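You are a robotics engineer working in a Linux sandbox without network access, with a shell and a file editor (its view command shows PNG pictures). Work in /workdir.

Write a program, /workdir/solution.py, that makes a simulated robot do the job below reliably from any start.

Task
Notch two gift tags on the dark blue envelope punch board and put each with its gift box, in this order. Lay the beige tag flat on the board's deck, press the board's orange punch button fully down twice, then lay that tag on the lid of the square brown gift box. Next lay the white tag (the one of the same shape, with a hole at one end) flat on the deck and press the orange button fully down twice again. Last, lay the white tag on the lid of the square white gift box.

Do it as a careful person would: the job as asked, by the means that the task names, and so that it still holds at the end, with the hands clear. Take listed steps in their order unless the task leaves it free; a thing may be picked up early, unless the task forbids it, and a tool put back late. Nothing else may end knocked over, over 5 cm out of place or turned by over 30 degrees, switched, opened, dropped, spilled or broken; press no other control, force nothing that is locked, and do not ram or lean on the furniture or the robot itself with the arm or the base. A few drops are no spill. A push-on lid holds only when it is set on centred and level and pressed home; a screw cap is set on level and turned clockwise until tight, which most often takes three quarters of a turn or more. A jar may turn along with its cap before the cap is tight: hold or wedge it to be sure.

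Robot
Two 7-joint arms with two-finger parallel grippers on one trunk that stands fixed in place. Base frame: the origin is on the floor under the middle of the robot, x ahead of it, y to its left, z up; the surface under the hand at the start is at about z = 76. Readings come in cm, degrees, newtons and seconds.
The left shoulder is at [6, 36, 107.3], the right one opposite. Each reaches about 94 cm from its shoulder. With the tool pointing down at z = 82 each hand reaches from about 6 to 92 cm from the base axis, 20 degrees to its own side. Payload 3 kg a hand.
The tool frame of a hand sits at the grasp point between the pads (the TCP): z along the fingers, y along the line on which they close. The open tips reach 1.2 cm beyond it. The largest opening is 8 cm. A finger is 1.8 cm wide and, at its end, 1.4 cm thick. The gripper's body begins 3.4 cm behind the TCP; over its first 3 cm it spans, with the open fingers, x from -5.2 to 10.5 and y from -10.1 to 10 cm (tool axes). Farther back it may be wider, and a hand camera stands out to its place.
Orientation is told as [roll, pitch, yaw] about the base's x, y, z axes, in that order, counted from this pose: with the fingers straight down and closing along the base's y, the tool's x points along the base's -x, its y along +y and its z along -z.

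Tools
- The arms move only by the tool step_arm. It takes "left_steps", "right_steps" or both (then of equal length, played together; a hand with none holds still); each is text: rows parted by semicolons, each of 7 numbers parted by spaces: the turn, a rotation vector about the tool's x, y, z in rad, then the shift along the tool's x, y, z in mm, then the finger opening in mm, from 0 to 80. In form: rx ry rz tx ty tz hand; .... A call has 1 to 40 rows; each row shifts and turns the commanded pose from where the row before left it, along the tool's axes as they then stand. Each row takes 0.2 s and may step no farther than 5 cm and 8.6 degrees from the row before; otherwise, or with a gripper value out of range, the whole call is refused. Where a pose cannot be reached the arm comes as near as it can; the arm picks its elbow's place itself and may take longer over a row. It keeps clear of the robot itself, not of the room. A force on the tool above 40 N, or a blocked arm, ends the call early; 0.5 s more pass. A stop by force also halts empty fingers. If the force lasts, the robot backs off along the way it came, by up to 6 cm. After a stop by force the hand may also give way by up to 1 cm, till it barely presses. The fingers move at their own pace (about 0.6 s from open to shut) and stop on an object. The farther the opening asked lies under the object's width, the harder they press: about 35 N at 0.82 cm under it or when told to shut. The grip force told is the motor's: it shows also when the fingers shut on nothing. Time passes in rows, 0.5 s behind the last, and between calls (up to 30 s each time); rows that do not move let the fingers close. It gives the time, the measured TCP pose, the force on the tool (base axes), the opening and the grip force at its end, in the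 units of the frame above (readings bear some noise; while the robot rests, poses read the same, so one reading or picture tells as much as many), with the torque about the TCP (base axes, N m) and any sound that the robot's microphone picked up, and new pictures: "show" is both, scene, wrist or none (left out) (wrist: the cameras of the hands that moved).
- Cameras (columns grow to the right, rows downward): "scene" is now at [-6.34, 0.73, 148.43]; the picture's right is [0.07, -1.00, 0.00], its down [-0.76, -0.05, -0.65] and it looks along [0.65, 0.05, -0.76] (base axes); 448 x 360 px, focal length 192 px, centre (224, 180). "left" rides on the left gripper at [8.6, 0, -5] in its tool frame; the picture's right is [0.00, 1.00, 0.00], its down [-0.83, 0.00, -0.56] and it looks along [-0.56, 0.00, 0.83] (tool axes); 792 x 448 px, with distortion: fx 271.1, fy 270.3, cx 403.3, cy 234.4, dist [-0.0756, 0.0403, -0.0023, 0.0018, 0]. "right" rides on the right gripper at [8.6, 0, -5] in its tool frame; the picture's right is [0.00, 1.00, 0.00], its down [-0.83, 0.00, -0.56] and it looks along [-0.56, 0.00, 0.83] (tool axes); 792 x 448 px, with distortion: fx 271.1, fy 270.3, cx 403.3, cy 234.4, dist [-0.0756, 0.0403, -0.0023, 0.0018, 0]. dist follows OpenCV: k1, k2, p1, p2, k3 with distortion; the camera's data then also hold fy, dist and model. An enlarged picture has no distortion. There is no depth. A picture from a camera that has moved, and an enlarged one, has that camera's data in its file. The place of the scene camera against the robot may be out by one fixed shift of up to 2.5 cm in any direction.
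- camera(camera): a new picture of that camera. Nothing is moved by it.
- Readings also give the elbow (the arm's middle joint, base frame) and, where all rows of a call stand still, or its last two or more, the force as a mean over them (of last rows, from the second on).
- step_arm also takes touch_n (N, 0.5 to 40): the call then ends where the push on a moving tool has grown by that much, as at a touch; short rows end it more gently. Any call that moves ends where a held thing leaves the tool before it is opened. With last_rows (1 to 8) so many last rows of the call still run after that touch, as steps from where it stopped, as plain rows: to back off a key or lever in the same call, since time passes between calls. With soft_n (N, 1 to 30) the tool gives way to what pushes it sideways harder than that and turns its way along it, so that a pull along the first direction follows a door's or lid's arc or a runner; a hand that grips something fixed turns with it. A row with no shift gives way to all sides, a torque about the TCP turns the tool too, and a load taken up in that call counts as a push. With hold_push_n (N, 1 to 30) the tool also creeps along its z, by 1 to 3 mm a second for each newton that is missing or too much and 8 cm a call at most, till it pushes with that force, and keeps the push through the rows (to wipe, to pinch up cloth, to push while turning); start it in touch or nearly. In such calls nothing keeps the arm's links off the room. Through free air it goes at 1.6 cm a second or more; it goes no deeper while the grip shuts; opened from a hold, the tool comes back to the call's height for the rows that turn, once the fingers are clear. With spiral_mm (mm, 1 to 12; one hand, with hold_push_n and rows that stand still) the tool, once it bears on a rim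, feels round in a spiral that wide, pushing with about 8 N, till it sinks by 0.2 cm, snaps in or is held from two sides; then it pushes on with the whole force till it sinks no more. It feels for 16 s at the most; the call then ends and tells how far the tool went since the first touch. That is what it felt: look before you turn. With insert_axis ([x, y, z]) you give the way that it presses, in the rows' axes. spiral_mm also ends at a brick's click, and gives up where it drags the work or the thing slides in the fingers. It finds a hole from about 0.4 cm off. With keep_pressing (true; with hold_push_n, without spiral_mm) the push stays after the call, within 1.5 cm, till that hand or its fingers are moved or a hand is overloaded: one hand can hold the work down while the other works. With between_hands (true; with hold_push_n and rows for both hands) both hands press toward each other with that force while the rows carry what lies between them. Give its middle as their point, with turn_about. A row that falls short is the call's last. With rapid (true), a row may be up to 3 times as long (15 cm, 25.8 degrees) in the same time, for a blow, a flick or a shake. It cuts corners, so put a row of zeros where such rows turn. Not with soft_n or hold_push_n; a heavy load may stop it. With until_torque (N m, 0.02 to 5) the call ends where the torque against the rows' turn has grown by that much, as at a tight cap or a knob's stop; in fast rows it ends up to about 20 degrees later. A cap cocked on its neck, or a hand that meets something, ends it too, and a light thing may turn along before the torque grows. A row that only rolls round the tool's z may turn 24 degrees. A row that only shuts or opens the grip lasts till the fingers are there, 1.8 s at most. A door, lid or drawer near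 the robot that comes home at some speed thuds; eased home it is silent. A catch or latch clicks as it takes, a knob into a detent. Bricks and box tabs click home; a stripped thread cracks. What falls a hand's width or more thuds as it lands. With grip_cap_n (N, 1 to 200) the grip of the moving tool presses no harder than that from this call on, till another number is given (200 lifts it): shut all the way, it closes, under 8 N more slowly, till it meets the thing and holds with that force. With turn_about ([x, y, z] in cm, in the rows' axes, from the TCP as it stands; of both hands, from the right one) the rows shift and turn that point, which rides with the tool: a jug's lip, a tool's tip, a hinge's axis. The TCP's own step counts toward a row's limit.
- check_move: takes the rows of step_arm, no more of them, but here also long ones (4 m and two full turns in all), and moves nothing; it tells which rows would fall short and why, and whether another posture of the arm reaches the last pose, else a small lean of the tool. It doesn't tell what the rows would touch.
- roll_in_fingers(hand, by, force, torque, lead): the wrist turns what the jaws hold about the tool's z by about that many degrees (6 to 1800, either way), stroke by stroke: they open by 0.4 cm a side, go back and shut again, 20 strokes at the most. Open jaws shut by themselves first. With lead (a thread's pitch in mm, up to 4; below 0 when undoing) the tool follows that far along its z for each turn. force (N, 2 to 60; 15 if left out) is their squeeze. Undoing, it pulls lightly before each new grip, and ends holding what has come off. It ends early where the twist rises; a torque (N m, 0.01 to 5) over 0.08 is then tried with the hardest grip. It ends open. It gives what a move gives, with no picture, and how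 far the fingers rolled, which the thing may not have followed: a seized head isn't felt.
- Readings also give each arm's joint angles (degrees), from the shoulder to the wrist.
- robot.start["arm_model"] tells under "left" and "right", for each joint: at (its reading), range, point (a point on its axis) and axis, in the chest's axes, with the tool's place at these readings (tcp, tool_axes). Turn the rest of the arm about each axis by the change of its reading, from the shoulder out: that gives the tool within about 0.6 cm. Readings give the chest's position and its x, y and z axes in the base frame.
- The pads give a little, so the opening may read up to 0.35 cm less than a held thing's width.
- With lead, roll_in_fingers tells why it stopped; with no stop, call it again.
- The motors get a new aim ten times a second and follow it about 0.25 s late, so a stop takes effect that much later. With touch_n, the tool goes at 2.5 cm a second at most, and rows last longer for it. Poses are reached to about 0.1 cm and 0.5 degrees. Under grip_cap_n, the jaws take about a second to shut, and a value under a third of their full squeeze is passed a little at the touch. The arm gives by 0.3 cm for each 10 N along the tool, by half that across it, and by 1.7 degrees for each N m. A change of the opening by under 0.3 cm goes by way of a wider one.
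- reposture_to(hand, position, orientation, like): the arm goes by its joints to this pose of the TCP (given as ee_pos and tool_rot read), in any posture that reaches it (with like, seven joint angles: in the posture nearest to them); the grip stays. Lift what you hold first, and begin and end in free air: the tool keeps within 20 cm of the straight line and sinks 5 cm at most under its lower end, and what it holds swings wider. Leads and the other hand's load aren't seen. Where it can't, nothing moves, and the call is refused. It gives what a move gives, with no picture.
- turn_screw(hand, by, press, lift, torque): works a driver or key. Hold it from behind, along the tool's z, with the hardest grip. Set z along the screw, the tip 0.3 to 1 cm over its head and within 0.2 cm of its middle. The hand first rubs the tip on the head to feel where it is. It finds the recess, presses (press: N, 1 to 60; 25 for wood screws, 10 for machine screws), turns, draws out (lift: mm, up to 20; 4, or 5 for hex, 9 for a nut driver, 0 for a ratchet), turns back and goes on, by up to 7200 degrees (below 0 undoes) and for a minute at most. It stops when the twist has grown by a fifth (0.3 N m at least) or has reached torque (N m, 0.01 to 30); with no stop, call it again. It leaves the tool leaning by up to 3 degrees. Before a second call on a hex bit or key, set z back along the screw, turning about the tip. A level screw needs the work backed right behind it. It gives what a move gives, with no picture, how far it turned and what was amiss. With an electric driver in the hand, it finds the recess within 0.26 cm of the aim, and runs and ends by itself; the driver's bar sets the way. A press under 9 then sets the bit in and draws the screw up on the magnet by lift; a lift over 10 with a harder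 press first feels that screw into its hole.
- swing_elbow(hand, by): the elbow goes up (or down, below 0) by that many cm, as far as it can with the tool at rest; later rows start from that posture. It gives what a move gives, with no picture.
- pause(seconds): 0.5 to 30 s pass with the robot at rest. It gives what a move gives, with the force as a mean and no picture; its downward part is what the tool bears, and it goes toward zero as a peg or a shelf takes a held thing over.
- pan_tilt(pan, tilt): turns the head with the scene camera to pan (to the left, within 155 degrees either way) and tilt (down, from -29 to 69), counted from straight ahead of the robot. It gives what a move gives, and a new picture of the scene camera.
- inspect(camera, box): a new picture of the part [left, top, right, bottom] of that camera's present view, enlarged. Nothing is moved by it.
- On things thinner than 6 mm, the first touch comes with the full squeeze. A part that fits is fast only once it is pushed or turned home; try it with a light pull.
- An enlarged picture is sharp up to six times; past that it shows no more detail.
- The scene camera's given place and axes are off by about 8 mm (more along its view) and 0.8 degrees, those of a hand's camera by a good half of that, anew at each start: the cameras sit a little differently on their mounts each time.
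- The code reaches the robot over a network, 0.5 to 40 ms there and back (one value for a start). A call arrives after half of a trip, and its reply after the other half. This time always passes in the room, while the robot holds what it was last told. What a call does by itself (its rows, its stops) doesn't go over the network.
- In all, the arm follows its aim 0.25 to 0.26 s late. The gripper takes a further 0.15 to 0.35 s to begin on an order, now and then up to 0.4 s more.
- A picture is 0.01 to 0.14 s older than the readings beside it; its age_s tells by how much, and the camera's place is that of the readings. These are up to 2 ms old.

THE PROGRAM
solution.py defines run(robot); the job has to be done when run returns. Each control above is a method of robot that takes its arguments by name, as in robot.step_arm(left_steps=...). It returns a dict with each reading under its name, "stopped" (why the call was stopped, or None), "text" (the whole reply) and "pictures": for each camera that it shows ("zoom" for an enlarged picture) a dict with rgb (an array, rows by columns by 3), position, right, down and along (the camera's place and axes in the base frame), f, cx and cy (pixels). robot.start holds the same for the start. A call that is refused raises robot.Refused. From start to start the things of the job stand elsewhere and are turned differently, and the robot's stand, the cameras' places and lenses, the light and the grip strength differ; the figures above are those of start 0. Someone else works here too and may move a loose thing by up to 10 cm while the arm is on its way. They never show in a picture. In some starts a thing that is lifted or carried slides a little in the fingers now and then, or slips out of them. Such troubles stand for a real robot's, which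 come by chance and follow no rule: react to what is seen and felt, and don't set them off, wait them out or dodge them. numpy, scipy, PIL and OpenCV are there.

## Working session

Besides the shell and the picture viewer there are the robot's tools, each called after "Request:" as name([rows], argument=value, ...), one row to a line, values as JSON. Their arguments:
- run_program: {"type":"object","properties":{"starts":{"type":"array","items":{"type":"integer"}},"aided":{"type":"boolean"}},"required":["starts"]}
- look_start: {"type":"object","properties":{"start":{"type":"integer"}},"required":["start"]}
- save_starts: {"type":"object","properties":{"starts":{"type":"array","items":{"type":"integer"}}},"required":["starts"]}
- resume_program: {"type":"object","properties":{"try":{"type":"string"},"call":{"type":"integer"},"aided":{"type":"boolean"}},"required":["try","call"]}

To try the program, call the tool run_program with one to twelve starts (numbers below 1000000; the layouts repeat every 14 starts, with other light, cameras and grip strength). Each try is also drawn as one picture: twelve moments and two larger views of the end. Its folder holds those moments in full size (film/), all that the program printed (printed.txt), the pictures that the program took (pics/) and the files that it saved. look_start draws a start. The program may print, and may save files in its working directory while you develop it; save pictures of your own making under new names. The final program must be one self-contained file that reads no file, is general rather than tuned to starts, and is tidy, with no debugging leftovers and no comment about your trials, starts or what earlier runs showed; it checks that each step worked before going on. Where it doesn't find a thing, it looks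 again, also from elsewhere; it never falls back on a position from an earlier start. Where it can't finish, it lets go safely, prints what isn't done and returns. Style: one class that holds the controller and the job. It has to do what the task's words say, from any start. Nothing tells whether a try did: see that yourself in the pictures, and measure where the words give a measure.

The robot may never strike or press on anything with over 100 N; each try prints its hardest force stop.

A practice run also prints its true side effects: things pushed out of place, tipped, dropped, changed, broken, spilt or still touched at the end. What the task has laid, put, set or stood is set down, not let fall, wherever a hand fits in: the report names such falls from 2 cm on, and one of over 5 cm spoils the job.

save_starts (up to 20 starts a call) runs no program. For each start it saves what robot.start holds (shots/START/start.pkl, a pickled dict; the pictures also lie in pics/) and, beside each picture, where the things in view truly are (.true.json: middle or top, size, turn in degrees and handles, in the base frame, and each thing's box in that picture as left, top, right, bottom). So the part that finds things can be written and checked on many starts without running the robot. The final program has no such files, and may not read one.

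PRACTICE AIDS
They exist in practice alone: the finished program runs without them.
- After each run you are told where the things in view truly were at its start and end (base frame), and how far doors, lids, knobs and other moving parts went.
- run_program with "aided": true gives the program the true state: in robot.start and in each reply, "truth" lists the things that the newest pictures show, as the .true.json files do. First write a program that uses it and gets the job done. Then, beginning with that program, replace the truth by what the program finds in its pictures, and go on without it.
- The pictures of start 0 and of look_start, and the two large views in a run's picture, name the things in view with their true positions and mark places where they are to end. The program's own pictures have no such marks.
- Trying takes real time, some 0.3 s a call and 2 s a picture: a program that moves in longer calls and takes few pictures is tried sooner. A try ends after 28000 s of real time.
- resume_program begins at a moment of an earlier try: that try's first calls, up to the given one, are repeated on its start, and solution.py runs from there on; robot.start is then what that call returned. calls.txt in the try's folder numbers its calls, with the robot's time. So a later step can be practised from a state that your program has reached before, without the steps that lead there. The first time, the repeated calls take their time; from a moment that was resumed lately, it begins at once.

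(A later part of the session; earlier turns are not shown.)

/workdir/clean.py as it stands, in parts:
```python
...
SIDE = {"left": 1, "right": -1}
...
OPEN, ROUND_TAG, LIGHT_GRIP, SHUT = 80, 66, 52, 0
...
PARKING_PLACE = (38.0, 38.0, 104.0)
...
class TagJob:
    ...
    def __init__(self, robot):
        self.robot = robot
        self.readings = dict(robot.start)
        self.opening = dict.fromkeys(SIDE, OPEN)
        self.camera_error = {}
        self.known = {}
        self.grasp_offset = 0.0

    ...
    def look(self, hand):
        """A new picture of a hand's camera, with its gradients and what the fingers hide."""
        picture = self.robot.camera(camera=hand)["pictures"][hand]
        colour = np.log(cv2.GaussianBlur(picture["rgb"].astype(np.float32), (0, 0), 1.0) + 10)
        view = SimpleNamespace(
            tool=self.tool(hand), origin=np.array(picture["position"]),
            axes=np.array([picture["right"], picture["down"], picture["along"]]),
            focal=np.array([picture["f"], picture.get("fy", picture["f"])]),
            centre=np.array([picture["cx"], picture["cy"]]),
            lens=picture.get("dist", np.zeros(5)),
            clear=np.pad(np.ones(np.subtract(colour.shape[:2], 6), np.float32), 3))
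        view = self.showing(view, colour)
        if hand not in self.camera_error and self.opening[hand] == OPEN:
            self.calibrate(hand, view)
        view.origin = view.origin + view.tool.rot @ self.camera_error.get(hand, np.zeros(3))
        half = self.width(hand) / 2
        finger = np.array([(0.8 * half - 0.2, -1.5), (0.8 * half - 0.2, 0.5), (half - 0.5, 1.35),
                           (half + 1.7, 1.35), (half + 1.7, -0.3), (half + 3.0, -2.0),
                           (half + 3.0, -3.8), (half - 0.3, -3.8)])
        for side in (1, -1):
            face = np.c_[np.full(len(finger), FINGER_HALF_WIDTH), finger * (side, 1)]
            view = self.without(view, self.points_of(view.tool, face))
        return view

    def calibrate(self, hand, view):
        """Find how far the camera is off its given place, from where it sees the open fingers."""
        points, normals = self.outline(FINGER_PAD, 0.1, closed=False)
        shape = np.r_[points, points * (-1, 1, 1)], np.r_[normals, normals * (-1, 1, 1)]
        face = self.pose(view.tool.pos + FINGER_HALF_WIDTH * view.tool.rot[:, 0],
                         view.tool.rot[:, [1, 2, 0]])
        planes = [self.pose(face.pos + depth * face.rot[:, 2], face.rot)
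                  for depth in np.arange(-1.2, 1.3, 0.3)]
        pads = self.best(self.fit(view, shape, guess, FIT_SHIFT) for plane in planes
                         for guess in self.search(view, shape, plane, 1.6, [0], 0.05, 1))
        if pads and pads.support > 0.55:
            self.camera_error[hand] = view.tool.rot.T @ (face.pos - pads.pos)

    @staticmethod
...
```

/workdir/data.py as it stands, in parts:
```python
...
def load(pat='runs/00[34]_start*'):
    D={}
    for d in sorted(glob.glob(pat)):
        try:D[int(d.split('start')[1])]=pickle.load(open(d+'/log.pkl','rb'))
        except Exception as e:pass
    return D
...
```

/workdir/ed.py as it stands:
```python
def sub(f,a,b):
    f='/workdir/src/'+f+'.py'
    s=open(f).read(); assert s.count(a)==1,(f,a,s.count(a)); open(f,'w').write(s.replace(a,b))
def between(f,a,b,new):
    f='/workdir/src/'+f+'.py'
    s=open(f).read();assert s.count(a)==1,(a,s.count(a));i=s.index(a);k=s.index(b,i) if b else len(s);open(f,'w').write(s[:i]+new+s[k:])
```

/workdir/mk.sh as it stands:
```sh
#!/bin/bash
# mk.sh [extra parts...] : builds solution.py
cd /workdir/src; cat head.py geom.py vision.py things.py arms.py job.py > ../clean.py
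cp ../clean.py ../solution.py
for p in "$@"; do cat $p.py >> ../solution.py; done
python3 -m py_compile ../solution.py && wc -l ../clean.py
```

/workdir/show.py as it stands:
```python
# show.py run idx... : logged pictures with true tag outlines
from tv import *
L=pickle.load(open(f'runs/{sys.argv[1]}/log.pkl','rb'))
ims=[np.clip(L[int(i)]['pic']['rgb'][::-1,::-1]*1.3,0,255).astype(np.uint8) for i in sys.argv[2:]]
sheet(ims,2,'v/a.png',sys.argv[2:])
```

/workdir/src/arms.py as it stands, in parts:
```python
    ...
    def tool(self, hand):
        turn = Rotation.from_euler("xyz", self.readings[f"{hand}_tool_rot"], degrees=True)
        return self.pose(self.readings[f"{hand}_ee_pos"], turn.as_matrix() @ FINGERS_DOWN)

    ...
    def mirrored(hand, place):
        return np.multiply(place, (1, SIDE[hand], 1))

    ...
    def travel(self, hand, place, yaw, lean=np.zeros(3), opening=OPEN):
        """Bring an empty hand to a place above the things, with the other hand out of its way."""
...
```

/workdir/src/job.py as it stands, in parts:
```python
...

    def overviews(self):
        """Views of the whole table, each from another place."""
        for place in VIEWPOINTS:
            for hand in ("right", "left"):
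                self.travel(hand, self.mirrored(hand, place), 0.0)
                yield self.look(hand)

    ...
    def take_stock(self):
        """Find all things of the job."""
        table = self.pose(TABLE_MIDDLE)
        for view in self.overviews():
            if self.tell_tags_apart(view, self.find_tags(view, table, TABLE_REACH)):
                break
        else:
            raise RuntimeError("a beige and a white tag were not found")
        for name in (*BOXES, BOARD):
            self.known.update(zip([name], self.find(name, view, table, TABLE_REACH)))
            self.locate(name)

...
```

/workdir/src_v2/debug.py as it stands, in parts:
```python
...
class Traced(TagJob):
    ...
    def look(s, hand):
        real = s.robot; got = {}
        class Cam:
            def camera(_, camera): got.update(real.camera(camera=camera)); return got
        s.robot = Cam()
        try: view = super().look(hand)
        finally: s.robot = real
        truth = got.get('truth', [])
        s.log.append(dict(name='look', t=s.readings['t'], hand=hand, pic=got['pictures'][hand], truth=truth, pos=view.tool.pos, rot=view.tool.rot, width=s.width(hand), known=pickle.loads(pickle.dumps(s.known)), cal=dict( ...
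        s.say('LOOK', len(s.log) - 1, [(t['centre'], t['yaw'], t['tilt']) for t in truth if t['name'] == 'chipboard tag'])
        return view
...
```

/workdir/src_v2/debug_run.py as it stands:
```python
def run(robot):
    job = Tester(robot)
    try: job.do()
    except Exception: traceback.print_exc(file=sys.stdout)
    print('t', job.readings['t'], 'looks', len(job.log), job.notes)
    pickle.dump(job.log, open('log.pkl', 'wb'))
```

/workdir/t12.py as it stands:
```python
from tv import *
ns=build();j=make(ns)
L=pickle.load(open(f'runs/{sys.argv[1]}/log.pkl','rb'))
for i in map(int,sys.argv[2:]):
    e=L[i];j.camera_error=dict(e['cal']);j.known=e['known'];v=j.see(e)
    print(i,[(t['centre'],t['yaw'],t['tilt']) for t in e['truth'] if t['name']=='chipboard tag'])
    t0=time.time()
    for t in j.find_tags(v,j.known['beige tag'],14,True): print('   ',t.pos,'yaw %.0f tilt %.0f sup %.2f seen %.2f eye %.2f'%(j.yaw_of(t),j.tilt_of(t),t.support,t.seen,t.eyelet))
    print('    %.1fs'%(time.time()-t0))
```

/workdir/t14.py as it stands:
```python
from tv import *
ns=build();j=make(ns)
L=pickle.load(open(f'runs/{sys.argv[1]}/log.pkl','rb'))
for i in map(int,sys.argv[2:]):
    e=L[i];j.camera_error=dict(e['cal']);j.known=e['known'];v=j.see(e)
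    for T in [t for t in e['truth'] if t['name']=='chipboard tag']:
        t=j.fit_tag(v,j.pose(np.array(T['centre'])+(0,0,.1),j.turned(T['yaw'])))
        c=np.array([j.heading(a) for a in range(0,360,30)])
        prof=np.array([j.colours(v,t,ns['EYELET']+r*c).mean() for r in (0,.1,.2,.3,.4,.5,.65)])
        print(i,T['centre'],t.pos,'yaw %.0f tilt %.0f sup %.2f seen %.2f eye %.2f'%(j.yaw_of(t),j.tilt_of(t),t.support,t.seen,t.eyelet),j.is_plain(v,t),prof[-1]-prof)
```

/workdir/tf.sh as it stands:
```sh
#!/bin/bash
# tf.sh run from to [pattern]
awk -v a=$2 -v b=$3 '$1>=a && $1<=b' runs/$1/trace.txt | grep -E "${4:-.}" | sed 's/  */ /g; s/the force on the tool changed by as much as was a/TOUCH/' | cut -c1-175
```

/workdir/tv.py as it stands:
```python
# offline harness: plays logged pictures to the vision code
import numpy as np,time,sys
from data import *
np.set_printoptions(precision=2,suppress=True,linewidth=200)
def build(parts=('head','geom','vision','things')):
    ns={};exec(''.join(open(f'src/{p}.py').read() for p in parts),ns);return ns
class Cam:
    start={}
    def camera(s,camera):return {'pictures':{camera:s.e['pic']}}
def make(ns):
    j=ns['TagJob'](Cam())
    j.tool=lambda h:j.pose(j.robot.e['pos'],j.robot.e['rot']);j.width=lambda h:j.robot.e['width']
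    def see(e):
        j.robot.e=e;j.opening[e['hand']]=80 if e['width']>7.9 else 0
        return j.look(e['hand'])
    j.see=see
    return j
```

Request:
run_program(starts=[3,4,6,7,1,2], aided=true)

```text
start 3: the program ran to its end; ended at 353 s after 169 calls; force stops 0; side effects: none; picture: runs/015_start3/film.png
truly, at the start (base frame, cm): chipboard tag middle [52.0, 12.7, 76.1], turned 75.0 degrees; punch board deck top [79.0, 0.3, 77.2], turned -90.0 degrees; orange punch button middle [87.5, -1.7, 79.1], slid to -0.0 (shut 0.0, open 0.8); brown gift box lid top [60.0, -14.0, 79.7], turned -90.0 degrees; chipboard tag middle [61.3, 23.6, 76.1], turned -5.0 degrees; white gift box lid top [60.0, -27.0, 79.7], turned -90.0 degrees; gift box lid middle [60.0, -27.0, 78.9], turned -90.0 degrees; gift box lid middle [60.0, -14.0, 78.9], turned -90.0 degrees; circle punch lever middle [74.7, -32.6, 80.2], turned to -0.0 degrees (shut 0.0, open 7.0); gift box middle [60.0, -27.0, 77.7], turned -90.0 degrees; gift box middle [60.0, -14.0, 77.7], turned -90.0 degrees; circle punch middle [75.4, -32.5, 77.5], turned -86.0 degrees; scoring tool middle [84.7, -17.9, 76.7], turned 13.0 degrees; heart punch lever middle [75.4, -43.4, 80.3], turned to -0.0 degrees (shut 0.0, open 7.0); heart punch middle [75.9, -43.5, 77.5], turned -95.0 degrees; card square middle [75.4, 33.6, 76.3]
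truly, at the end (base frame, cm): chipboard tag middle [60.1, -13.8, 79.8], turned 0.0 degrees; punch board deck top [78.9, 0.3, 77.2], turned -90.0 degrees; brown gift box lid top [60.0, -14.0, 79.7], turned -90.0 degrees; chipboard tag middle [60.1, -27.0, 79.8], turned 180.0 degrees; white gift box lid top [60.0, -27.1, 79.7], turned -90.0 degrees; gift box lid middle [60.0, -27.1, 78.9], turned -90.0 degrees; gift box middle [60.0, -27.1, 77.7], turned -90.0 degrees; card square middle [55.0, 55.0, 76.0]; gift box lid middle [60.0, -14.0, 78.9], turned -90.0 degrees; gift box middle [60.0, -14.0, 77.7], turned -90.0 degrees; circle punch lever middle [74.7, -32.6, 80.2], turned to -0.0 degrees (shut 0.0, open 7.0); heart punch lever middle [75.4, -43.4, 80.3], turned to -0.0 degrees (shut 0.0, open 7.0)
truly, parts that move: orange punch button slides from 0 (shut) to 8 (open) mm: -0 at the start, -0 to 8 on the way, -0 at the end; circle punch lever turns from 0 (shut) to 7 (open) degrees: -0 at the start, -0 to -0 on the way, -0 at the end; heart punch lever turns from 0 (shut) to 7 (open) degrees: -0 at the start, -0 to -0 on the way, -0 at the end; flower embosser lever turns from 0 (shut) to 7 (open) degrees: -0 at the start, -0 to -0 on the way, -0 at the end; kitchen scale tare button slides from 0 (shut) to 2 (open) mm: -0 at the start, -0 to -0 on the way, -0 at the end; green ink pad lid turns from 0 (shut) to 180 (open) degrees: -0 at the start, -0 to -0 on the way, -0 at the end
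Both tags are notched and lie on their boxes.
t 352.7 looks 34 ['44  the held thing left the tool; t', '44 no-set_down', '136 no-pick_up', '162  the held thing left the tool; t', '162 no-sight_lid', '299  the held thing left the tool; t', '299 no-sight_lid']

start 4: the program ran to its end; ended at 276 s after 134 calls; force stops 0; side effects: none; picture: runs/015_start4/film.png
truly, at the start (base frame, cm): chipboard tag middle [40.4, 7.8, 76.1], turned 140.0 degrees; punch board deck top [69.0, 0.3, 77.2], turned -90.0 degrees; orange punch button middle [77.5, -1.7, 79.1], slid to -0.0 (shut 0.0, open 0.8); brown gift box lid top [50.0, -14.0, 79.7], turned -90.0 degrees; chipboard tag middle [53.2, 12.6, 76.1], turned -97.0 degrees; white gift box lid top [50.0, -27.0, 79.7], turned -90.0 degrees; circle punch lever middle [64.7, -32.6, 80.2], turned to -0.0 degrees (shut 0.0, open 7.0); gift box lid middle [50.0, -27.0, 78.9], turned -90.0 degrees; circle punch middle [65.4, -32.5, 77.5], turned -86.0 degrees; heart punch lever middle [65.4, -43.4, 80.3], turned to -0.0 degrees (shut 0.0, open 7.0); gift box middle [50.0, -27.0, 77.7], turned -90.0 degrees; heart punch middle [65.9, -43.5, 77.5], turned -95.0 degrees; gift box lid middle [50.0, -14.0, 78.9], turned -90.0 degrees; gift box middle [50.0, -14.0, 77.7], turned -90.0 degrees; scoring tool middle [74.7, -17.9, 76.7], turned 13.0 degrees; flower embosser lever middle [66.3, -55.1, 80.8], turned to -0.0 degrees (shut 0.0, open 7.0)
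truly, at the end (base frame, cm): chipboard tag middle [50.0, -13.9, 79.8], turned 0.0 degrees; punch board deck top [69.0, 0.3, 77.2], turned -90.0 degrees; orange punch button middle [77.4, -1.7, 79.1], slid to -0.0 (shut 0.0, open 0.8); brown gift box lid top [50.0, -14.0, 79.7], turned -90.0 degrees; chipboard tag middle [50.0, -27.0, 79.8], turned -180.0 degrees; white gift box lid top [50.0, -27.0, 79.7], turned -90.0 degrees; gift box lid middle [50.0, -27.0, 78.9], turned -90.0 degrees; gift box middle [50.0, -27.0, 77.7], turned -90.0 degrees; card square middle [45.0, 55.0, 76.0]; circle punch lever middle [64.7, -32.6, 80.2], turned to -0.0 degrees (shut 0.0, open 7.0); gift box lid middle [50.0, -14.0, 78.9], turned -90.0 degrees; heart punch lever middle [65.4, -43.4, 80.3], turned to -0.0 degrees (shut 0.0, open 7.0); gift box middle [50.0, -14.0, 77.7], turned -90.0 degrees; card square middle [65.4, 33.6, 76.3]; circle punch middle [65.4, -32.5, 77.5], turned -86.0 degrees; heart punch middle [65.9, -43.5, 77.5], turned -95.0 degrees
truly, parts that move: orange punch button slides from 0 (shut) to 8 (open) mm: -0 at the start, -0 to 8 on the way, -0 at the end; circle punch lever turns from 0 (shut) to 7 (open) degrees: -0 at the start, -0 to -0 on the way, -0 at the end; heart punch lever turns from 0 (shut) to 7 (open) degrees: -0 at the start, -0 to -0 on the way, -0 at the end; flower embosser lever turns from 0 (shut) to 7 (open) degrees: -0 at the start, -0 to -0 on the way, -0 at the end; kitchen scale tare button slides from 0 (shut) to 2 (open) mm: -0 at the start, -0 to -0 on the way, -0 at the end; green ink pad lid turns from 0 (shut) to 180 (open) degrees: -0 at the start, -0 to -0 on the way, -0 at the end
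Both tags are notched and lie on their boxes.
t 275.9 looks 25 ['46  the held thing left the tool; t', '50 no-set_down']

start 6: the program ran to its end; ended at 261 s after 121 calls; force stops 0; side effects: none; picture: runs/015_start6/film.png
truly, at the start (base frame, cm): chipboard tag middle [48.3, 0.1, 76.1], turned 98.0 degrees; punch board deck top [74.0, 0.3, 77.2], turned -90.0 degrees; orange punch button middle [82.5, -1.7, 79.1], slid to -0.0 (shut 0.0, open 0.8); brown gift box lid top [55.0, -14.0, 79.7], turned -90.0 degrees; chipboard tag middle [52.2, 19.5, 76.1], turned 119.0 degrees; white gift box lid top [55.0, -27.0, 79.7], turned -90.0 degrees; card square middle [70.4, 33.6, 76.3]; gift box lid middle [55.0, -27.0, 78.9], turned -90.0 degrees; craft mat middle [78.1, 31.5, 76.1], turned -86.0 degrees; circle punch lever middle [69.7, -32.6, 80.2], turned to -0.0 degrees (shut 0.0, open 7.0); gift box middle [55.0, -27.0, 77.7], turned -90.0 degrees; gift box lid middle [55.0, -14.0, 78.9], turned -90.0 degrees; envelope punch board middle [76.6, -1.8, 77.5], turned -90.0 degrees; gift box middle [55.0, -14.0, 77.7], turned -90.0 degrees; circle punch middle [70.4, -32.5, 77.5], turned -86.0 degrees; card square middle [84.4, 35.1, 76.3]
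truly, at the end (base frame, cm): chipboard tag middle [54.8, -13.9, 79.8], turned 0.0 degrees; punch board deck top [74.0, 0.3, 77.2], turned -90.0 degrees; orange punch button middle [82.4, -1.7, 79.1], slid to -0.0 (shut 0.0, open 0.8); brown gift box lid top [55.0, -14.0, 79.7], turned -90.0 degrees; chipboard tag middle [54.7, -27.0, 79.8], turned 0.0 degrees; white gift box lid top [55.0, -27.0, 79.7], turned -90.0 degrees; gift box lid middle [55.0, -27.0, 78.9], turned -90.0 degrees; gift box middle [55.0, -27.0, 77.7], turned -90.0 degrees; card square middle [50.0, 55.0, 76.0]; gift box lid middle [55.0, -14.0, 78.9], turned -90.0 degrees; gift box middle [55.0, -14.0, 77.7], turned -90.0 degrees; circle punch lever middle [69.7, -32.6, 80.2], turned to -0.0 degrees (shut 0.0, open 7.0); heart punch lever middle [70.4, -43.4, 80.3], turned to -0.0 degrees (shut 0.0, open 7.0); card square middle [70.4, 33.6, 76.3]; circle punch middle [70.4, -32.5, 77.5], turned -86.0 degrees; heart punch middle [70.9, -43.5, 77.5], turned -95.0 degrees
truly, parts that move: orange punch button slides from 0 (shut) to 8 (open) mm: -0 at the start, -0 to 8 on the way, -0 at the end; circle punch lever turns from 0 (shut) to 7 (open) degrees: -0 at the start, -0 to -0 on the way, -0 at the end; heart punch lever turns from 0 (shut) to 7 (open) degrees: -0 at the start, -0 to -0 on the way, -0 at the end; kitchen scale tare button slides from 0 (shut) to 2 (open) mm: -0 at the start, -0 to -0 on the way, -0 at the end; green ink pad lid turns from 0 (shut) to 180 (open) degrees: -0 at the start, -0 to -0 on the way, -0 at the end; flower embosser lever turns from 0 (shut) to 7 (open) degrees: -0 at the start, -0 to -0 on the way, -0 at the end
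Both tags are notched and lie on their boxes.
t 260.7 looks 23 []

start 7: the program ran to its end; ended at 404 s after 188 calls; force stops 0; side effects: none; picture: runs/015_start7/film.png
truly, at the start (base frame, cm): chipboard tag middle [47.0, -3.1, 76.1], turned 54.0 degrees; punch board deck top [69.0, 0.3, 77.2], turned -90.0 degrees; orange punch button middle [77.5, -1.7, 79.1], slid to -0.0 (shut 0.0, open 0.8); brown gift box lid top [50.0, -14.0, 79.7], turned -90.0 degrees; chipboard tag middle [49.5, 10.6, 76.1], turned -106.0 degrees; white gift box lid top [50.0, -27.0, 79.7], turned -90.0 degrees; gift box lid middle [50.0, -27.0, 78.9], turned -90.0 degrees; gift box middle [50.0, -27.0, 77.7], turned -90.0 degrees; gift box lid middle [50.0, -14.0, 78.9], turned -90.0 degrees; gift box middle [50.0, -14.0, 77.7], turned -90.0 degrees; circle punch lever middle [64.7, -32.6, 80.2], turned to -0.0 degrees (shut 0.0, open 7.0); card square middle [65.4, 33.6, 76.3]; circle punch middle [65.3, -32.5, 77.5], turned -86.0 degrees; craft mat middle [73.1, 31.5, 76.1], turned -86.0 degrees; heart punch lever middle [65.4, -43.5, 80.3], turned to -0.0 degrees (shut 0.0, open 7.0); heart punch middle [65.8, -43.5, 77.5], turned -95.0 degrees
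truly, at the end (base frame, cm): chipboard tag middle [50.0, -13.6, 79.8], turned 0.0 degrees; punch board deck top [69.0, 0.3, 77.2], turned -90.0 degrees; orange punch button middle [77.4, -1.7, 79.1], slid to -0.0 (shut 0.0, open 0.8); brown gift box lid top [50.0, -14.0, 79.7], turned -90.0 degrees; chipboard tag middle [49.9, -26.4, 79.8], turned 179.0 degrees; white gift box lid top [50.0, -27.0, 79.7], turned -90.0 degrees; gift box lid middle [50.0, -27.0, 78.9], turned -90.0 degrees; gift box middle [50.0, -27.0, 77.7], turned -90.0 degrees; card square middle [45.0, 55.0, 76.0]; circle punch lever middle [64.7, -32.6, 80.2], turned to -0.0 degrees (shut 0.0, open 7.0); gift box lid middle [50.0, -14.0, 78.9], turned -90.0 degrees; heart punch lever middle [65.4, -43.5, 80.3], turned to -0.0 degrees (shut 0.0, open 7.0); gift box middle [50.0, -14.0, 77.7], turned -90.0 degrees; card square middle [65.4, 33.6, 76.3]; circle punch middle [65.3, -32.5, 77.5], turned -86.0 degrees; heart punch middle [65.8, -43.5, 77.5], turned -95.0 degrees
truly, parts that move: orange punch button slides from 0 (shut) to 8 (open) mm: -0 at the start, -0 to 8 on the way, -0 at the end; circle punch lever turns from 0 (shut) to 7 (open) degrees: -0 at the start, -0 to -0 on the way, -0 at the end; heart punch lever turns from 0 (shut) to 7 (open) degrees: -0 at the start, -0 to -0 on the way, -0 at the end; kitchen scale tare button slides from 0 (shut) to 2 (open) mm: -0 at the start, -0 to -0 on the way, -0 at the end
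Both tags are notched and lie on their boxes.
t 404.4 looks 35 ['35 no-pick_up', '36 slide_free', '155  the held thing left the tool; t', '155 no-sight_lid', '179 no-pick_up', '180 slide_free', '265  the held thing left the tool; t', '265 no-set_down', '268 slide_free']

start 1: the program ran to its end; ended at 324 s after 141 calls; force stops 0; side effects: none; picture: runs/015_start1/film.png
truly, at the start (base frame, cm): chipboard tag middle [42.7, 6.6, 76.1], turned -31.0 degrees; punch board deck top [69.0, 0.3, 77.2], turned -90.0 degrees; orange punch button middle [77.5, -1.7, 79.1], slid to -0.0 (shut 0.0, open 0.8); brown gift box lid top [50.0, -14.0, 79.7], turned -90.0 degrees; chipboard tag middle [52.0, 30.2, 76.1], turned 107.0 degrees; white gift box lid top [50.0, -27.0, 79.7], turned -90.0 degrees; gift box lid middle [50.0, -14.0, 78.9], turned -90.0 degrees; circle punch lever middle [64.7, -32.6, 80.2], turned to -0.0 degrees (shut 0.0, open 7.0); gift box lid middle [50.0, -27.0, 78.9], turned -90.0 degrees; gift box middle [50.0, -14.0, 77.7], turned -90.0 degrees; gift box middle [50.0, -27.0, 77.7], turned -90.0 degrees; scoring tool middle [74.7, -17.9, 76.7], turned 13.0 degrees; circle punch middle [65.4, -32.5, 77.5], turned -86.0 degrees; envelope punch board middle [71.6, -1.8, 77.5], turned -90.0 degrees; heart punch lever middle [65.4, -43.4, 80.3], turned to -0.0 degrees (shut 0.0, open 7.0); card square middle [65.4, 33.6, 76.3]
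truly, at the end (base frame, cm): chipboard tag middle [49.9, -14.0, 79.8], turned 179.0 degrees; punch board deck top [69.0, 0.3, 77.2], turned -90.0 degrees; orange punch button middle [77.4, -1.7, 79.1], slid to -0.0 (shut 0.0, open 0.8); brown gift box lid top [50.0, -14.0, 79.7], turned -90.0 degrees; chipboard tag middle [50.0, -27.2, 79.8], turned 0.0 degrees; white gift box lid top [50.0, -27.0, 79.7], turned -90.0 degrees; gift box lid middle [50.0, -27.0, 78.9], turned -90.0 degrees; gift box middle [50.0, -27.0, 77.7], turned -90.0 degrees; card square middle [45.0, 55.0, 76.0]; circle punch lever middle [64.7, -32.6, 80.2], turned to -0.0 degrees (shut 0.0, open 7.0); gift box lid middle [50.0, -14.0, 78.9], turned -90.0 degrees; heart punch lever middle [65.4, -43.4, 80.3], turned to -0.0 degrees (shut 0.0, open 7.0); gift box middle [50.0, -14.0, 77.7], turned -90.0 degrees; circle punch middle [65.4, -32.5, 77.5], turned -86.0 degrees; card square middle [65.4, 33.6, 76.3]; heart punch middle [65.9, -43.5, 77.5], turned -95.0 degrees
truly, parts that move: orange punch button slides from 0 (shut) to 8 (open) mm: -0 at the start, -0 to 8 on the way, -0 at the end; circle punch lever turns from 0 (shut) to 7 (open) degrees: -0 at the start, -0 to -0 on the way, -0 at the end; heart punch lever turns from 0 (shut) to 7 (open) degrees: -0 at the start, -0 to -0 on the way, -0 at the end; kitchen scale tare button slides from 0 (shut) to 2 (open) mm: -0 at the start, -0 to -0 on the way, -0 at the end; green ink pad lid turns from 0 (shut) to 180 (open) degrees: -0 at the start, -0 to -0 on the way, -0 at the end; flower embosser lever turns from 0 (shut) to 7 (open) degrees: -0 at the start, -0 to -0 on the way, -0 at the end
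Both tags are notched and lie on their boxes.
t 323.9 looks 28 ['106 no-pick_up', '110 no-find', '139 slide_free']

start 2: the program ran to its end; ended at 365 s after 160 calls; force stops 0; side effects: none; picture: runs/015_start2/film.png
truly, at the start (base frame, cm): chipboard tag middle [56.5, 12.5, 76.1], turned 67.0 degrees; punch board deck top [79.0, 5.3, 77.2], turned -90.0 degrees; brown gift box lid top [60.0, -9.0, 79.7], turned -90.0 degrees; chipboard tag middle [56.8, 22.5, 76.1], turned 173.0 degrees; white gift box lid top [60.0, -22.0, 79.7], turned -90.0 degrees; gift box lid middle [60.0, -22.0, 78.9], turned -90.0 degrees; gift box lid middle [60.0, -9.0, 78.9], turned -90.0 degrees; gift box middle [60.0, -22.0, 77.7], turned -90.0 degrees; gift box middle [60.0, -9.0, 77.7], turned -90.0 degrees; circle punch lever middle [74.7, -27.6, 80.2], turned to -0.0 degrees (shut 0.0, open 7.0); circle punch middle [75.3, -27.5, 77.5], turned -86.0 degrees; card square middle [75.4, 38.5, 76.3]; heart punch lever middle [75.4, -38.5, 80.3], turned to -0.0 degrees (shut 0.0, open 7.0); scoring tool middle [84.7, -13.0, 76.7], turned 13.0 degrees; card square middle [55.0, 60.0, 76.0]; heart punch middle [75.8, -38.5, 77.5], turned -95.0 degrees
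truly, at the end (base frame, cm): chipboard tag middle [60.0, -9.0, 79.8], turned 0.0 degrees; punch board deck top [79.0, 5.4, 77.2], turned -90.0 degrees; orange punch button middle [87.4, 3.4, 79.1], slid to -0.0 (shut 0.0, open 0.8); brown gift box lid top [60.0, -9.0, 79.7], turned -90.0 degrees; chipboard tag middle [60.0, -22.2, 79.8], turned 0.0 degrees; white gift box lid top [60.0, -22.0, 79.7], turned -90.0 degrees; gift box lid middle [60.0, -22.0, 78.9], turned -90.0 degrees; gift box middle [60.0, -22.0, 77.7], turned -90.0 degrees; card square middle [55.0, 60.0, 76.0]; gift box lid middle [60.0, -9.0, 78.9], turned -90.0 degrees; heart punch lever middle [75.4, -38.5, 80.3], turned to -0.0 degrees (shut 0.0, open 7.0)
truly, parts that move: circle punch lever turns from 0 (shut) to 7 (open) degrees: -0 at the start, -0 to -0 on the way, -0 at the end; heart punch lever turns from 0 (shut) to 7 (open) degrees: -0 at the start, -0 to -0 on the way, -0 at the end; orange punch button slides from 0 (shut) to 8 (open) mm: -0 at the start, -0 to 8 on the way, -0 at the end; flower embosser lever turns from 0 (shut) to 7 (open) degrees: -0 at the start, -0 to -0 on the way, -0 at the end
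Both tags are notched and lie on their boxes.
t 365.2 looks 31 []
```

```bash
cd /workdir && P="LOOK|touch_n|hold_push|=> (way|pick_up|grasp|find)|slide"; ./tf.sh 015_start1 98 165 "$P" | cut -c1-130 | head -22; echo; ./tf.sh 015_start7 22 60 "$P" | cut -c1-130| head -14; echo;  ./tf.sh 015_start7 155 205 "$P" | cut -c1-130| head -16; echo; ./tf.sh 015_start3 125 145 "$P" | cut -c1-130| head -10
```

```text
 101.1 LOOK 9 [([68.4, -1.0, 77.3], -90.0, 0), ([52.0, 30.2, 76.1], 107.0, 0)]
 101.1 => find [<[68.27 -1.09 77.5 ] y-91 t0 sup0.97 see1.00 eye0.87>]
 101.1 => grasp_place [68.27 -1.09 78.43]
 106.5 LOOK 10 [([69.2, -4.2, 77.3], -90.0, 0), ([52.0, 30.2, 76.1], 107.0, 0)]
 106.5 => pick_up False
 109.5 LOOK 11 [([70.8, -9.3, 77.3], -90.0, 0), ([52.0, 30.2, 76.1], 107.0, 0)]
 109.5 => find []
 123.7 LOOK 12 [([70.8, -9.3, 77.3], -90.0, 0), ([52.0, 30.2, 76.1], 107.0, 0)]
 139.1 LOOK 13 [([70.8, -9.3, 77.3], -90.0, 0), ([52.0, 30.2, 76.1], 107.0, 0)]
 139.1 => find [<[70.7 -9.43 77.52] y-91 t0 sup0.98 see1.00 eye0.90>]
 139.1 slide_free beige tag
 139.1 => way_to_open_ground [-2.29 8.54 -0. ]
 151.9 . r 37 [70.91, -9.27, 78.58] [-0.2, -0.3, 12.4] F [0.2, -0.1, 0.2] w 0.0 [-2 88 2 42 9] {'touch_n': 2} TOUCH 
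 162.8 . r 49 [68.52, -0.64, 78.58] [-0.2, -0.2, 12.4] F [-0.4, -0.9, 3.8] w 0.0 [-2 83 2 45 16] {'hold_push_n': 4} 

 23.0 LOOK 5 [([47.0, -3.1, 76.1], 54.0, 0), ([49.5, 10.6, 76.1], -106.0, 0)]
 30.4 . r 38 [46.06, -3.34, 77.38] [-0.2, -0.4, 53.2] F [-0.1, -0.3, 0.7] w 6.62 [ 14 132 -20 21 0] {'touch_n': 3} TOUCH 
 35.0 => pick_up False
 36.2 LOOK 6 [([46.9, -3.0, 76.1], 54.0, 0), ([49.5, 10.6, 76.1], -106.0, 0)]
 36.2 => find [<[45.85 -3.39 76.71] y54 t0 sup0.97 see1.00 eye0.40>]
 36.2 => grasp_place [45.85 -3.39 77.23]
 36.2 slide_free beige tag
 36.2 => way_to_open_ground [-2. 2. 0.]
 49.9 . r 43 [46.06, -3.48, 77.4] [0.1, 0.0, 107.2] F [-0.3, -0.3, 0.6] w 0.0 [ 18 132 -24 22 -51] {'touch_n': 2} TOUCH 
 54.2 . r 19 [44.0, -1.38, 77.4] [0.0, 0.0, 107.2] F [0.7, -1.9, 3.0] w 0.0 [ 18 132 -24 22 -48] {'hold_push_n': 4} 
 58.2 LOOK 7 [([45.3, -1.2, 76.1], 53.0, 0), ([49.5, 10.6, 76.1], -106.0, 0)]
 58.2 => find [<[44.24 -1.53 76.69] y53 t0 sup0.97 see1.00 eye0.53>]
 58.2 => grasp_place [44.24 -1.53 77.23]

 158.3 LOOK 14 [([63.8, 1.3, 77.3], 83.0, 0), ([49.5, 10.6, 76.1], -106.0, 0)]
 158.3 => find [<[62.59 0.8 78.05] y82 t0 sup0.92 see1.00 eye0.40>]
 162.4 LOOK 15 [([63.8, 1.3, 77.3], 83.0, 0), ([49.5, 10.6, 76.1], -106.0, 0)]
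 162.4 => find [<[63.05 0.53 78. ] y82 t0 sup0.89 see1.00 eye0.58>]
 162.4 => grasp_place [63.05 0.53 78.43]
 167.8 LOOK 16 [([63.8, 1.3, 77.3], 83.0, 0), ([49.5, 10.6, 76.1], -106.0, 0)]
 174.1 . r 31 [63.01, 0.45, 78.59] [0.0, 0.3, 82.2] F [-0.3, -0.7, 0.9] w 6.56 [ 23 95 -26 43 -34] {'touch_n': 3} TOUCH 
 178.7 => pick_up False
 179.9 LOOK 17 [([63.7, 1.4, 77.3], 83.0, 0), ([49.5, 10.6, 76.1], -106.0, 0)]
 179.9 => find [<[62.96 0.51 78.01] y82 t0 sup0.92 see1.00 eye0.53>]
 179.9 => grasp_place [62.96 0.51 78.43]
 179.9 slide_free beige tag
 179.9 => way_to_open_ground [ 4.54 -0.27 -0. ]
 197.6 . l 37 [63.17, 0.42, 78.59] [0.3, -0.2, -135.1] F [0.4, -0.8, 0.4] w 0.0 [ 4 97 -4 38 -101] {'touch_n': 2} TOUCH 
 203.5 . l 27 [67.69, 0.09, 78.57] [0.3, -0.2, -135.1] F [-0.5, 0.4, 3.7] w 0.0 [ 4 85 -5 44 -102] {'hold_push_n': 4} 

 126.5 LOOK 11 [([76.3, -0.1, 77.3], 91.0, 0), ([61.3, 23.6, 76.1], -5.0, 0)]
 126.5 => find [<[76.33 -0.25 77.58] y91 t0 sup0.97 see1.00 eye0.58>]
 130.2 LOOK 12 [([76.3, -0.1, 77.3], 91.0, 0), ([61.3, 23.6, 76.1], -5.0, 0)]
 130.2 => find [<[76.34 -0.25 77.64] y91 t0 sup0.97 see1.00 eye0.51>]
 130.2 => grasp_place [76.34 -0.25 78.43]
 135.6 LOOK 13 [([76.0, -4.9, 77.3], 91.0, 0), ([61.3, 23.6, 76.1], -5.0, 0)]
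 135.6 => pick_up False
 138.5 LOOK 14 [([75.8, -7.8, 77.3], 92.0, 0), ([61.3, 23.6, 76.1], -5.0, 0)]
 138.5 => find [<[75.81 -7.77 77.51] y92 t0 sup0.98 see0.70 eye0.76>]
 143.0 LOOK 15 [([75.8, -7.8, 77.3], 92.0, 0), ([61.3, 23.6, 76.1], -5.0, 0)]
```

```bash
cd /workdir && cat > t20.py <<'EOF'
from tv import *
import glob
for run in sys.argv[1:]:
    L=pickle.load(open(f'runs/{run}/log.pkl','rb'))
    first={}
    for i,e in enumerate(L):
        for h,c in e['cal'].items(): first.setdefault(h,(i,c))
    print(run,first)
EOF
python3 t20.py 015_start{3,4,6,7,1,2}; python3 show.py 015_start7 0 4 5 16
```

```text
015_start3 {'right': (0, array([ 0.02, -0.1 , -0.03])), 'left': (4, array([ 0.77,  0.08, -0.12]))}
015_start4 {'right': (0, array([ 0.13,  0.22, -0.07])), 'left': (4, array([ 0.33,  0.63, -0.19]))}
015_start6 {'right': (0, array([-0.05,  0.35, -0.07])), 'left': (13, array([-0.3 , -0.18, -0.04]))}
015_start7 {'right': (0, array([0.97, 0.05, 0.05])), 'left': (9, array([ 0.37,  0.4 , -0.2 ]))}
015_start1 {'right': (0, array([-0.41,  0.1 , -0.34])), 'left': (4, array([-0.57,  0.93,  0.61]))}
015_start2 {'right': (0, array([-0.2 ,  0.04,  0.52])), 'left': (3, array([-0.85,  0.16,  0.38]))}
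```

View /workdir/v/a.png

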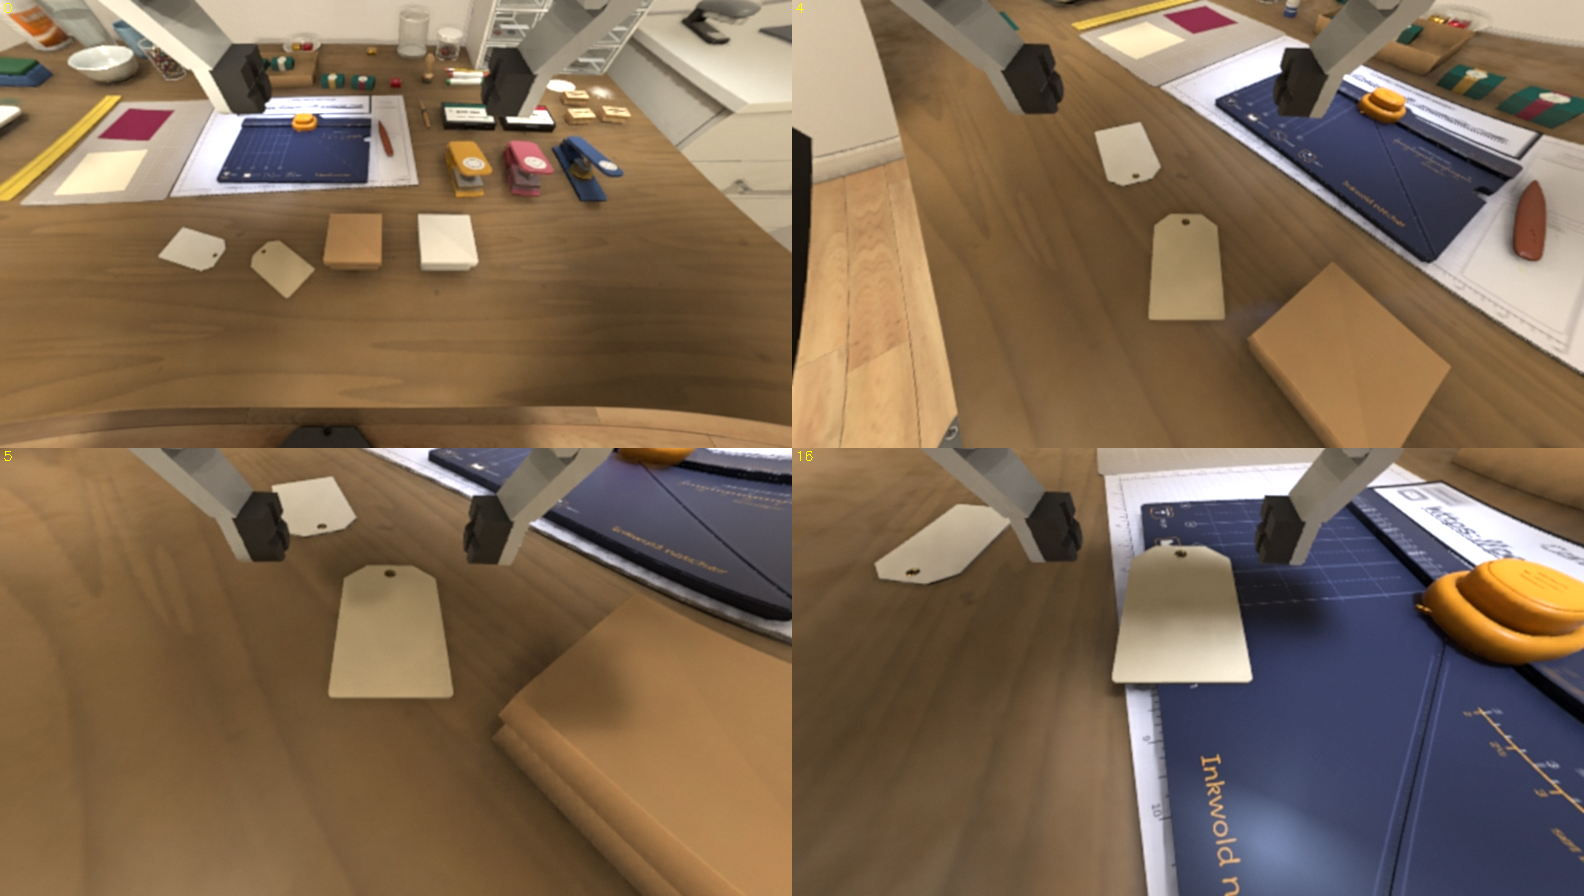

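```bash
cd /workdir && cat > t21.py <<'EOF'
from tv import *
ns=build();j=make(ns)
orig=j.best
def best(f):
    r=orig(f); j.last=r; return r
j.best=best
for run in sys.argv[1:]:
    L=pickle.load(open(f'runs/{run}/log.pkl','rb'))
    res={'left':[],'right':[]}
    for i,e in enumerate(L):
        if e['width']<7.9: continue
        j.camera_error={};t0=time.time();j.see(e);dt=time.time()-t0
        res[e['hand']].append((i,*j.camera_error.get(e['hand'],[np.nan]*3),j.last.support if j.last else 0))
    for h,r in res.items():
        if not r: continue
        r=np.array(r);m=np.nanmedian(r[:,1:4],axis=0);d=np.linalg.norm(r[:,1:4]-m,axis=1)
        print(run,h,len(r),'med',m,'sup med %.2f'%np.median(r[:,4]),'dev med %.2f'%np.nanmedian(d),'bad',[(int(a[0]),round(float(x),2),round(float(a[4]),2)) for a,x in zip(r,d) if not x<0.2],'%.1fs'%dt)
EOF
python3 t21.py 015_start{7,3,4,6,1,2}
```

```text
015_start7 left 5 med [ 0.4   0.38 -0.21] sup med 0.93 dev med 0.03 bad [] 0.4s
015_start7 right 20 med [ 0.16 -0.42  0.47] sup med 0.76 dev med 0.03 bad [(0, 1.03, 0.75)] 0.4s
015_start3 left 4 med [ 0.79  0.09 -0.12] sup med 0.91 dev med 0.04 bad [] 0.8s
015_start3 right 20 med [ 0.03 -0.09 -0.01] sup med 0.92 dev med 0.02 bad [] 0.8s
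015_start4 left 2 med [ 0.3   0.6  -0.19] sup med 0.86 dev med 0.04 bad [] 0.6s
015_start4 right 16 med [ 0.15  0.23 -0.07] sup med 0.92 dev med 0.03 bad [] 0.6s
015_start6 left 1 med [-0.3  -0.18 -0.04] sup med 0.88 dev med 0.00 bad [] 0.6s
015_start6 right 16 med [-0.04  0.37 -0.12] sup med 0.91 dev med 0.05 bad [] 0.6s
015_start1 left 2 med [-0.53  0.97  0.63] sup med 0.73 dev med 0.06 bad [] 0.5s
015_start1 right 19 med [-0.35  0.05 -0.33] sup med 0.84 dev med 0.05 bad [] 0.5s
015_start2 left 6 med [-0.83  0.15  0.4 ] sup med 0.87 dev med 0.03 bad [] 0.5s
015_start2 right 15 med [-0.19 -0.    0.5 ] sup med 0.84 dev med 0.04 bad [] 0.5s
```

```bash
cd /workdir && cat > /tmp/e.py <<'EOF'
import sys; sys.path.insert(0,'/workdir')
from ed import *
sub('head','''        self.camera_error = {}
''','''        self.camera_errors = {hand: [] for hand in SIDE}
''')
sub('vision','''        if hand not in self.camera_error and self.opening[hand] == OPEN:
            self.calibrate(hand, view)
        view.origin = view.origin + view.tool.rot @ self.camera_error.get(hand, np.zeros(3))
''','''        errors = self.camera_errors[hand]
        if len(errors) < 9 and self.opening[hand] == OPEN:
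            errors += self.measure_camera_error(view)
        if errors:
            view.origin = view.origin + view.tool.rot @ np.median(errors, axis=0)
''')
sub('vision','''    def calibrate(self, hand, view):
        """Find how far the camera is off its given place, from where it sees the open fingers."""
''','''    def measure_camera_error(self, view):
        """How far the open fingers show the camera to be off its place; a list of one or none."""
''')
sub('vision','''        if pads and pads.support > 0.55:
            self.camera_error[hand] = view.tool.rot.T @ (face.pos - pads.pos)
''','''        return [view.tool.rot.T @ (face.pos - pads.pos)] if pads and pads.support > 0.55 else []
''')
sub('job','''    def overviews(self):''','''    def calibrate(self, hand):
        """Let a camera see its fingers against several backgrounds, so that none can mislead."""
        for yaw in (25, -70, -45, -20, 0):
            self.travel(hand, self.mirrored(hand, PARKING_PLACE), yaw * SIDE[hand])
            self.look(hand)
            if len(self.camera_errors[hand]) >= 3:
                return

    def overviews(self):''')
sub('job','''        """Find all things of the job."""
''','''        """Find all things of the job."""
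        for hand in SIDE:
            self.calibrate(hand)
''')
sub('debug',"cal=dict(s.camera_error)","cal={h: np.median(e, axis=0) for h, e in s.camera_errors.items() if e}")
sub('debug_run',"    pickle.dump(","    print({h: np.abs(e - np.median(e, axis=0)).max(axis=1) for h, e in job.camera_errors.items()})\n    pickle.dump(")
EOF
python3 /tmp/e.py; sed -i 's/j.camera_error=dict(e\[.cal.\])/j.camera_errors={h:[e["cal"].get(h,np.zeros(3))]*9 for h in ("left","right")}/' t12.py t14.py; python3 t14.py 015_start7 4 | cut -c1-100; ./mk.sh debug debug_run
```

```text
4 [47.0, -3.1, 76.1] [45.95 -3.44 76.69] yaw 53 tilt 0 sup 0.97 seen 1.00 eye 0.53 True [0.81 0.76 0
4 [49.5, 10.6, 76.1] [48.38  9.84 77.01] yaw -107 tilt 1 sup 0.96 seen 1.00 eye 0.32 True [0.7  0.64
1077 ../clean.py
```

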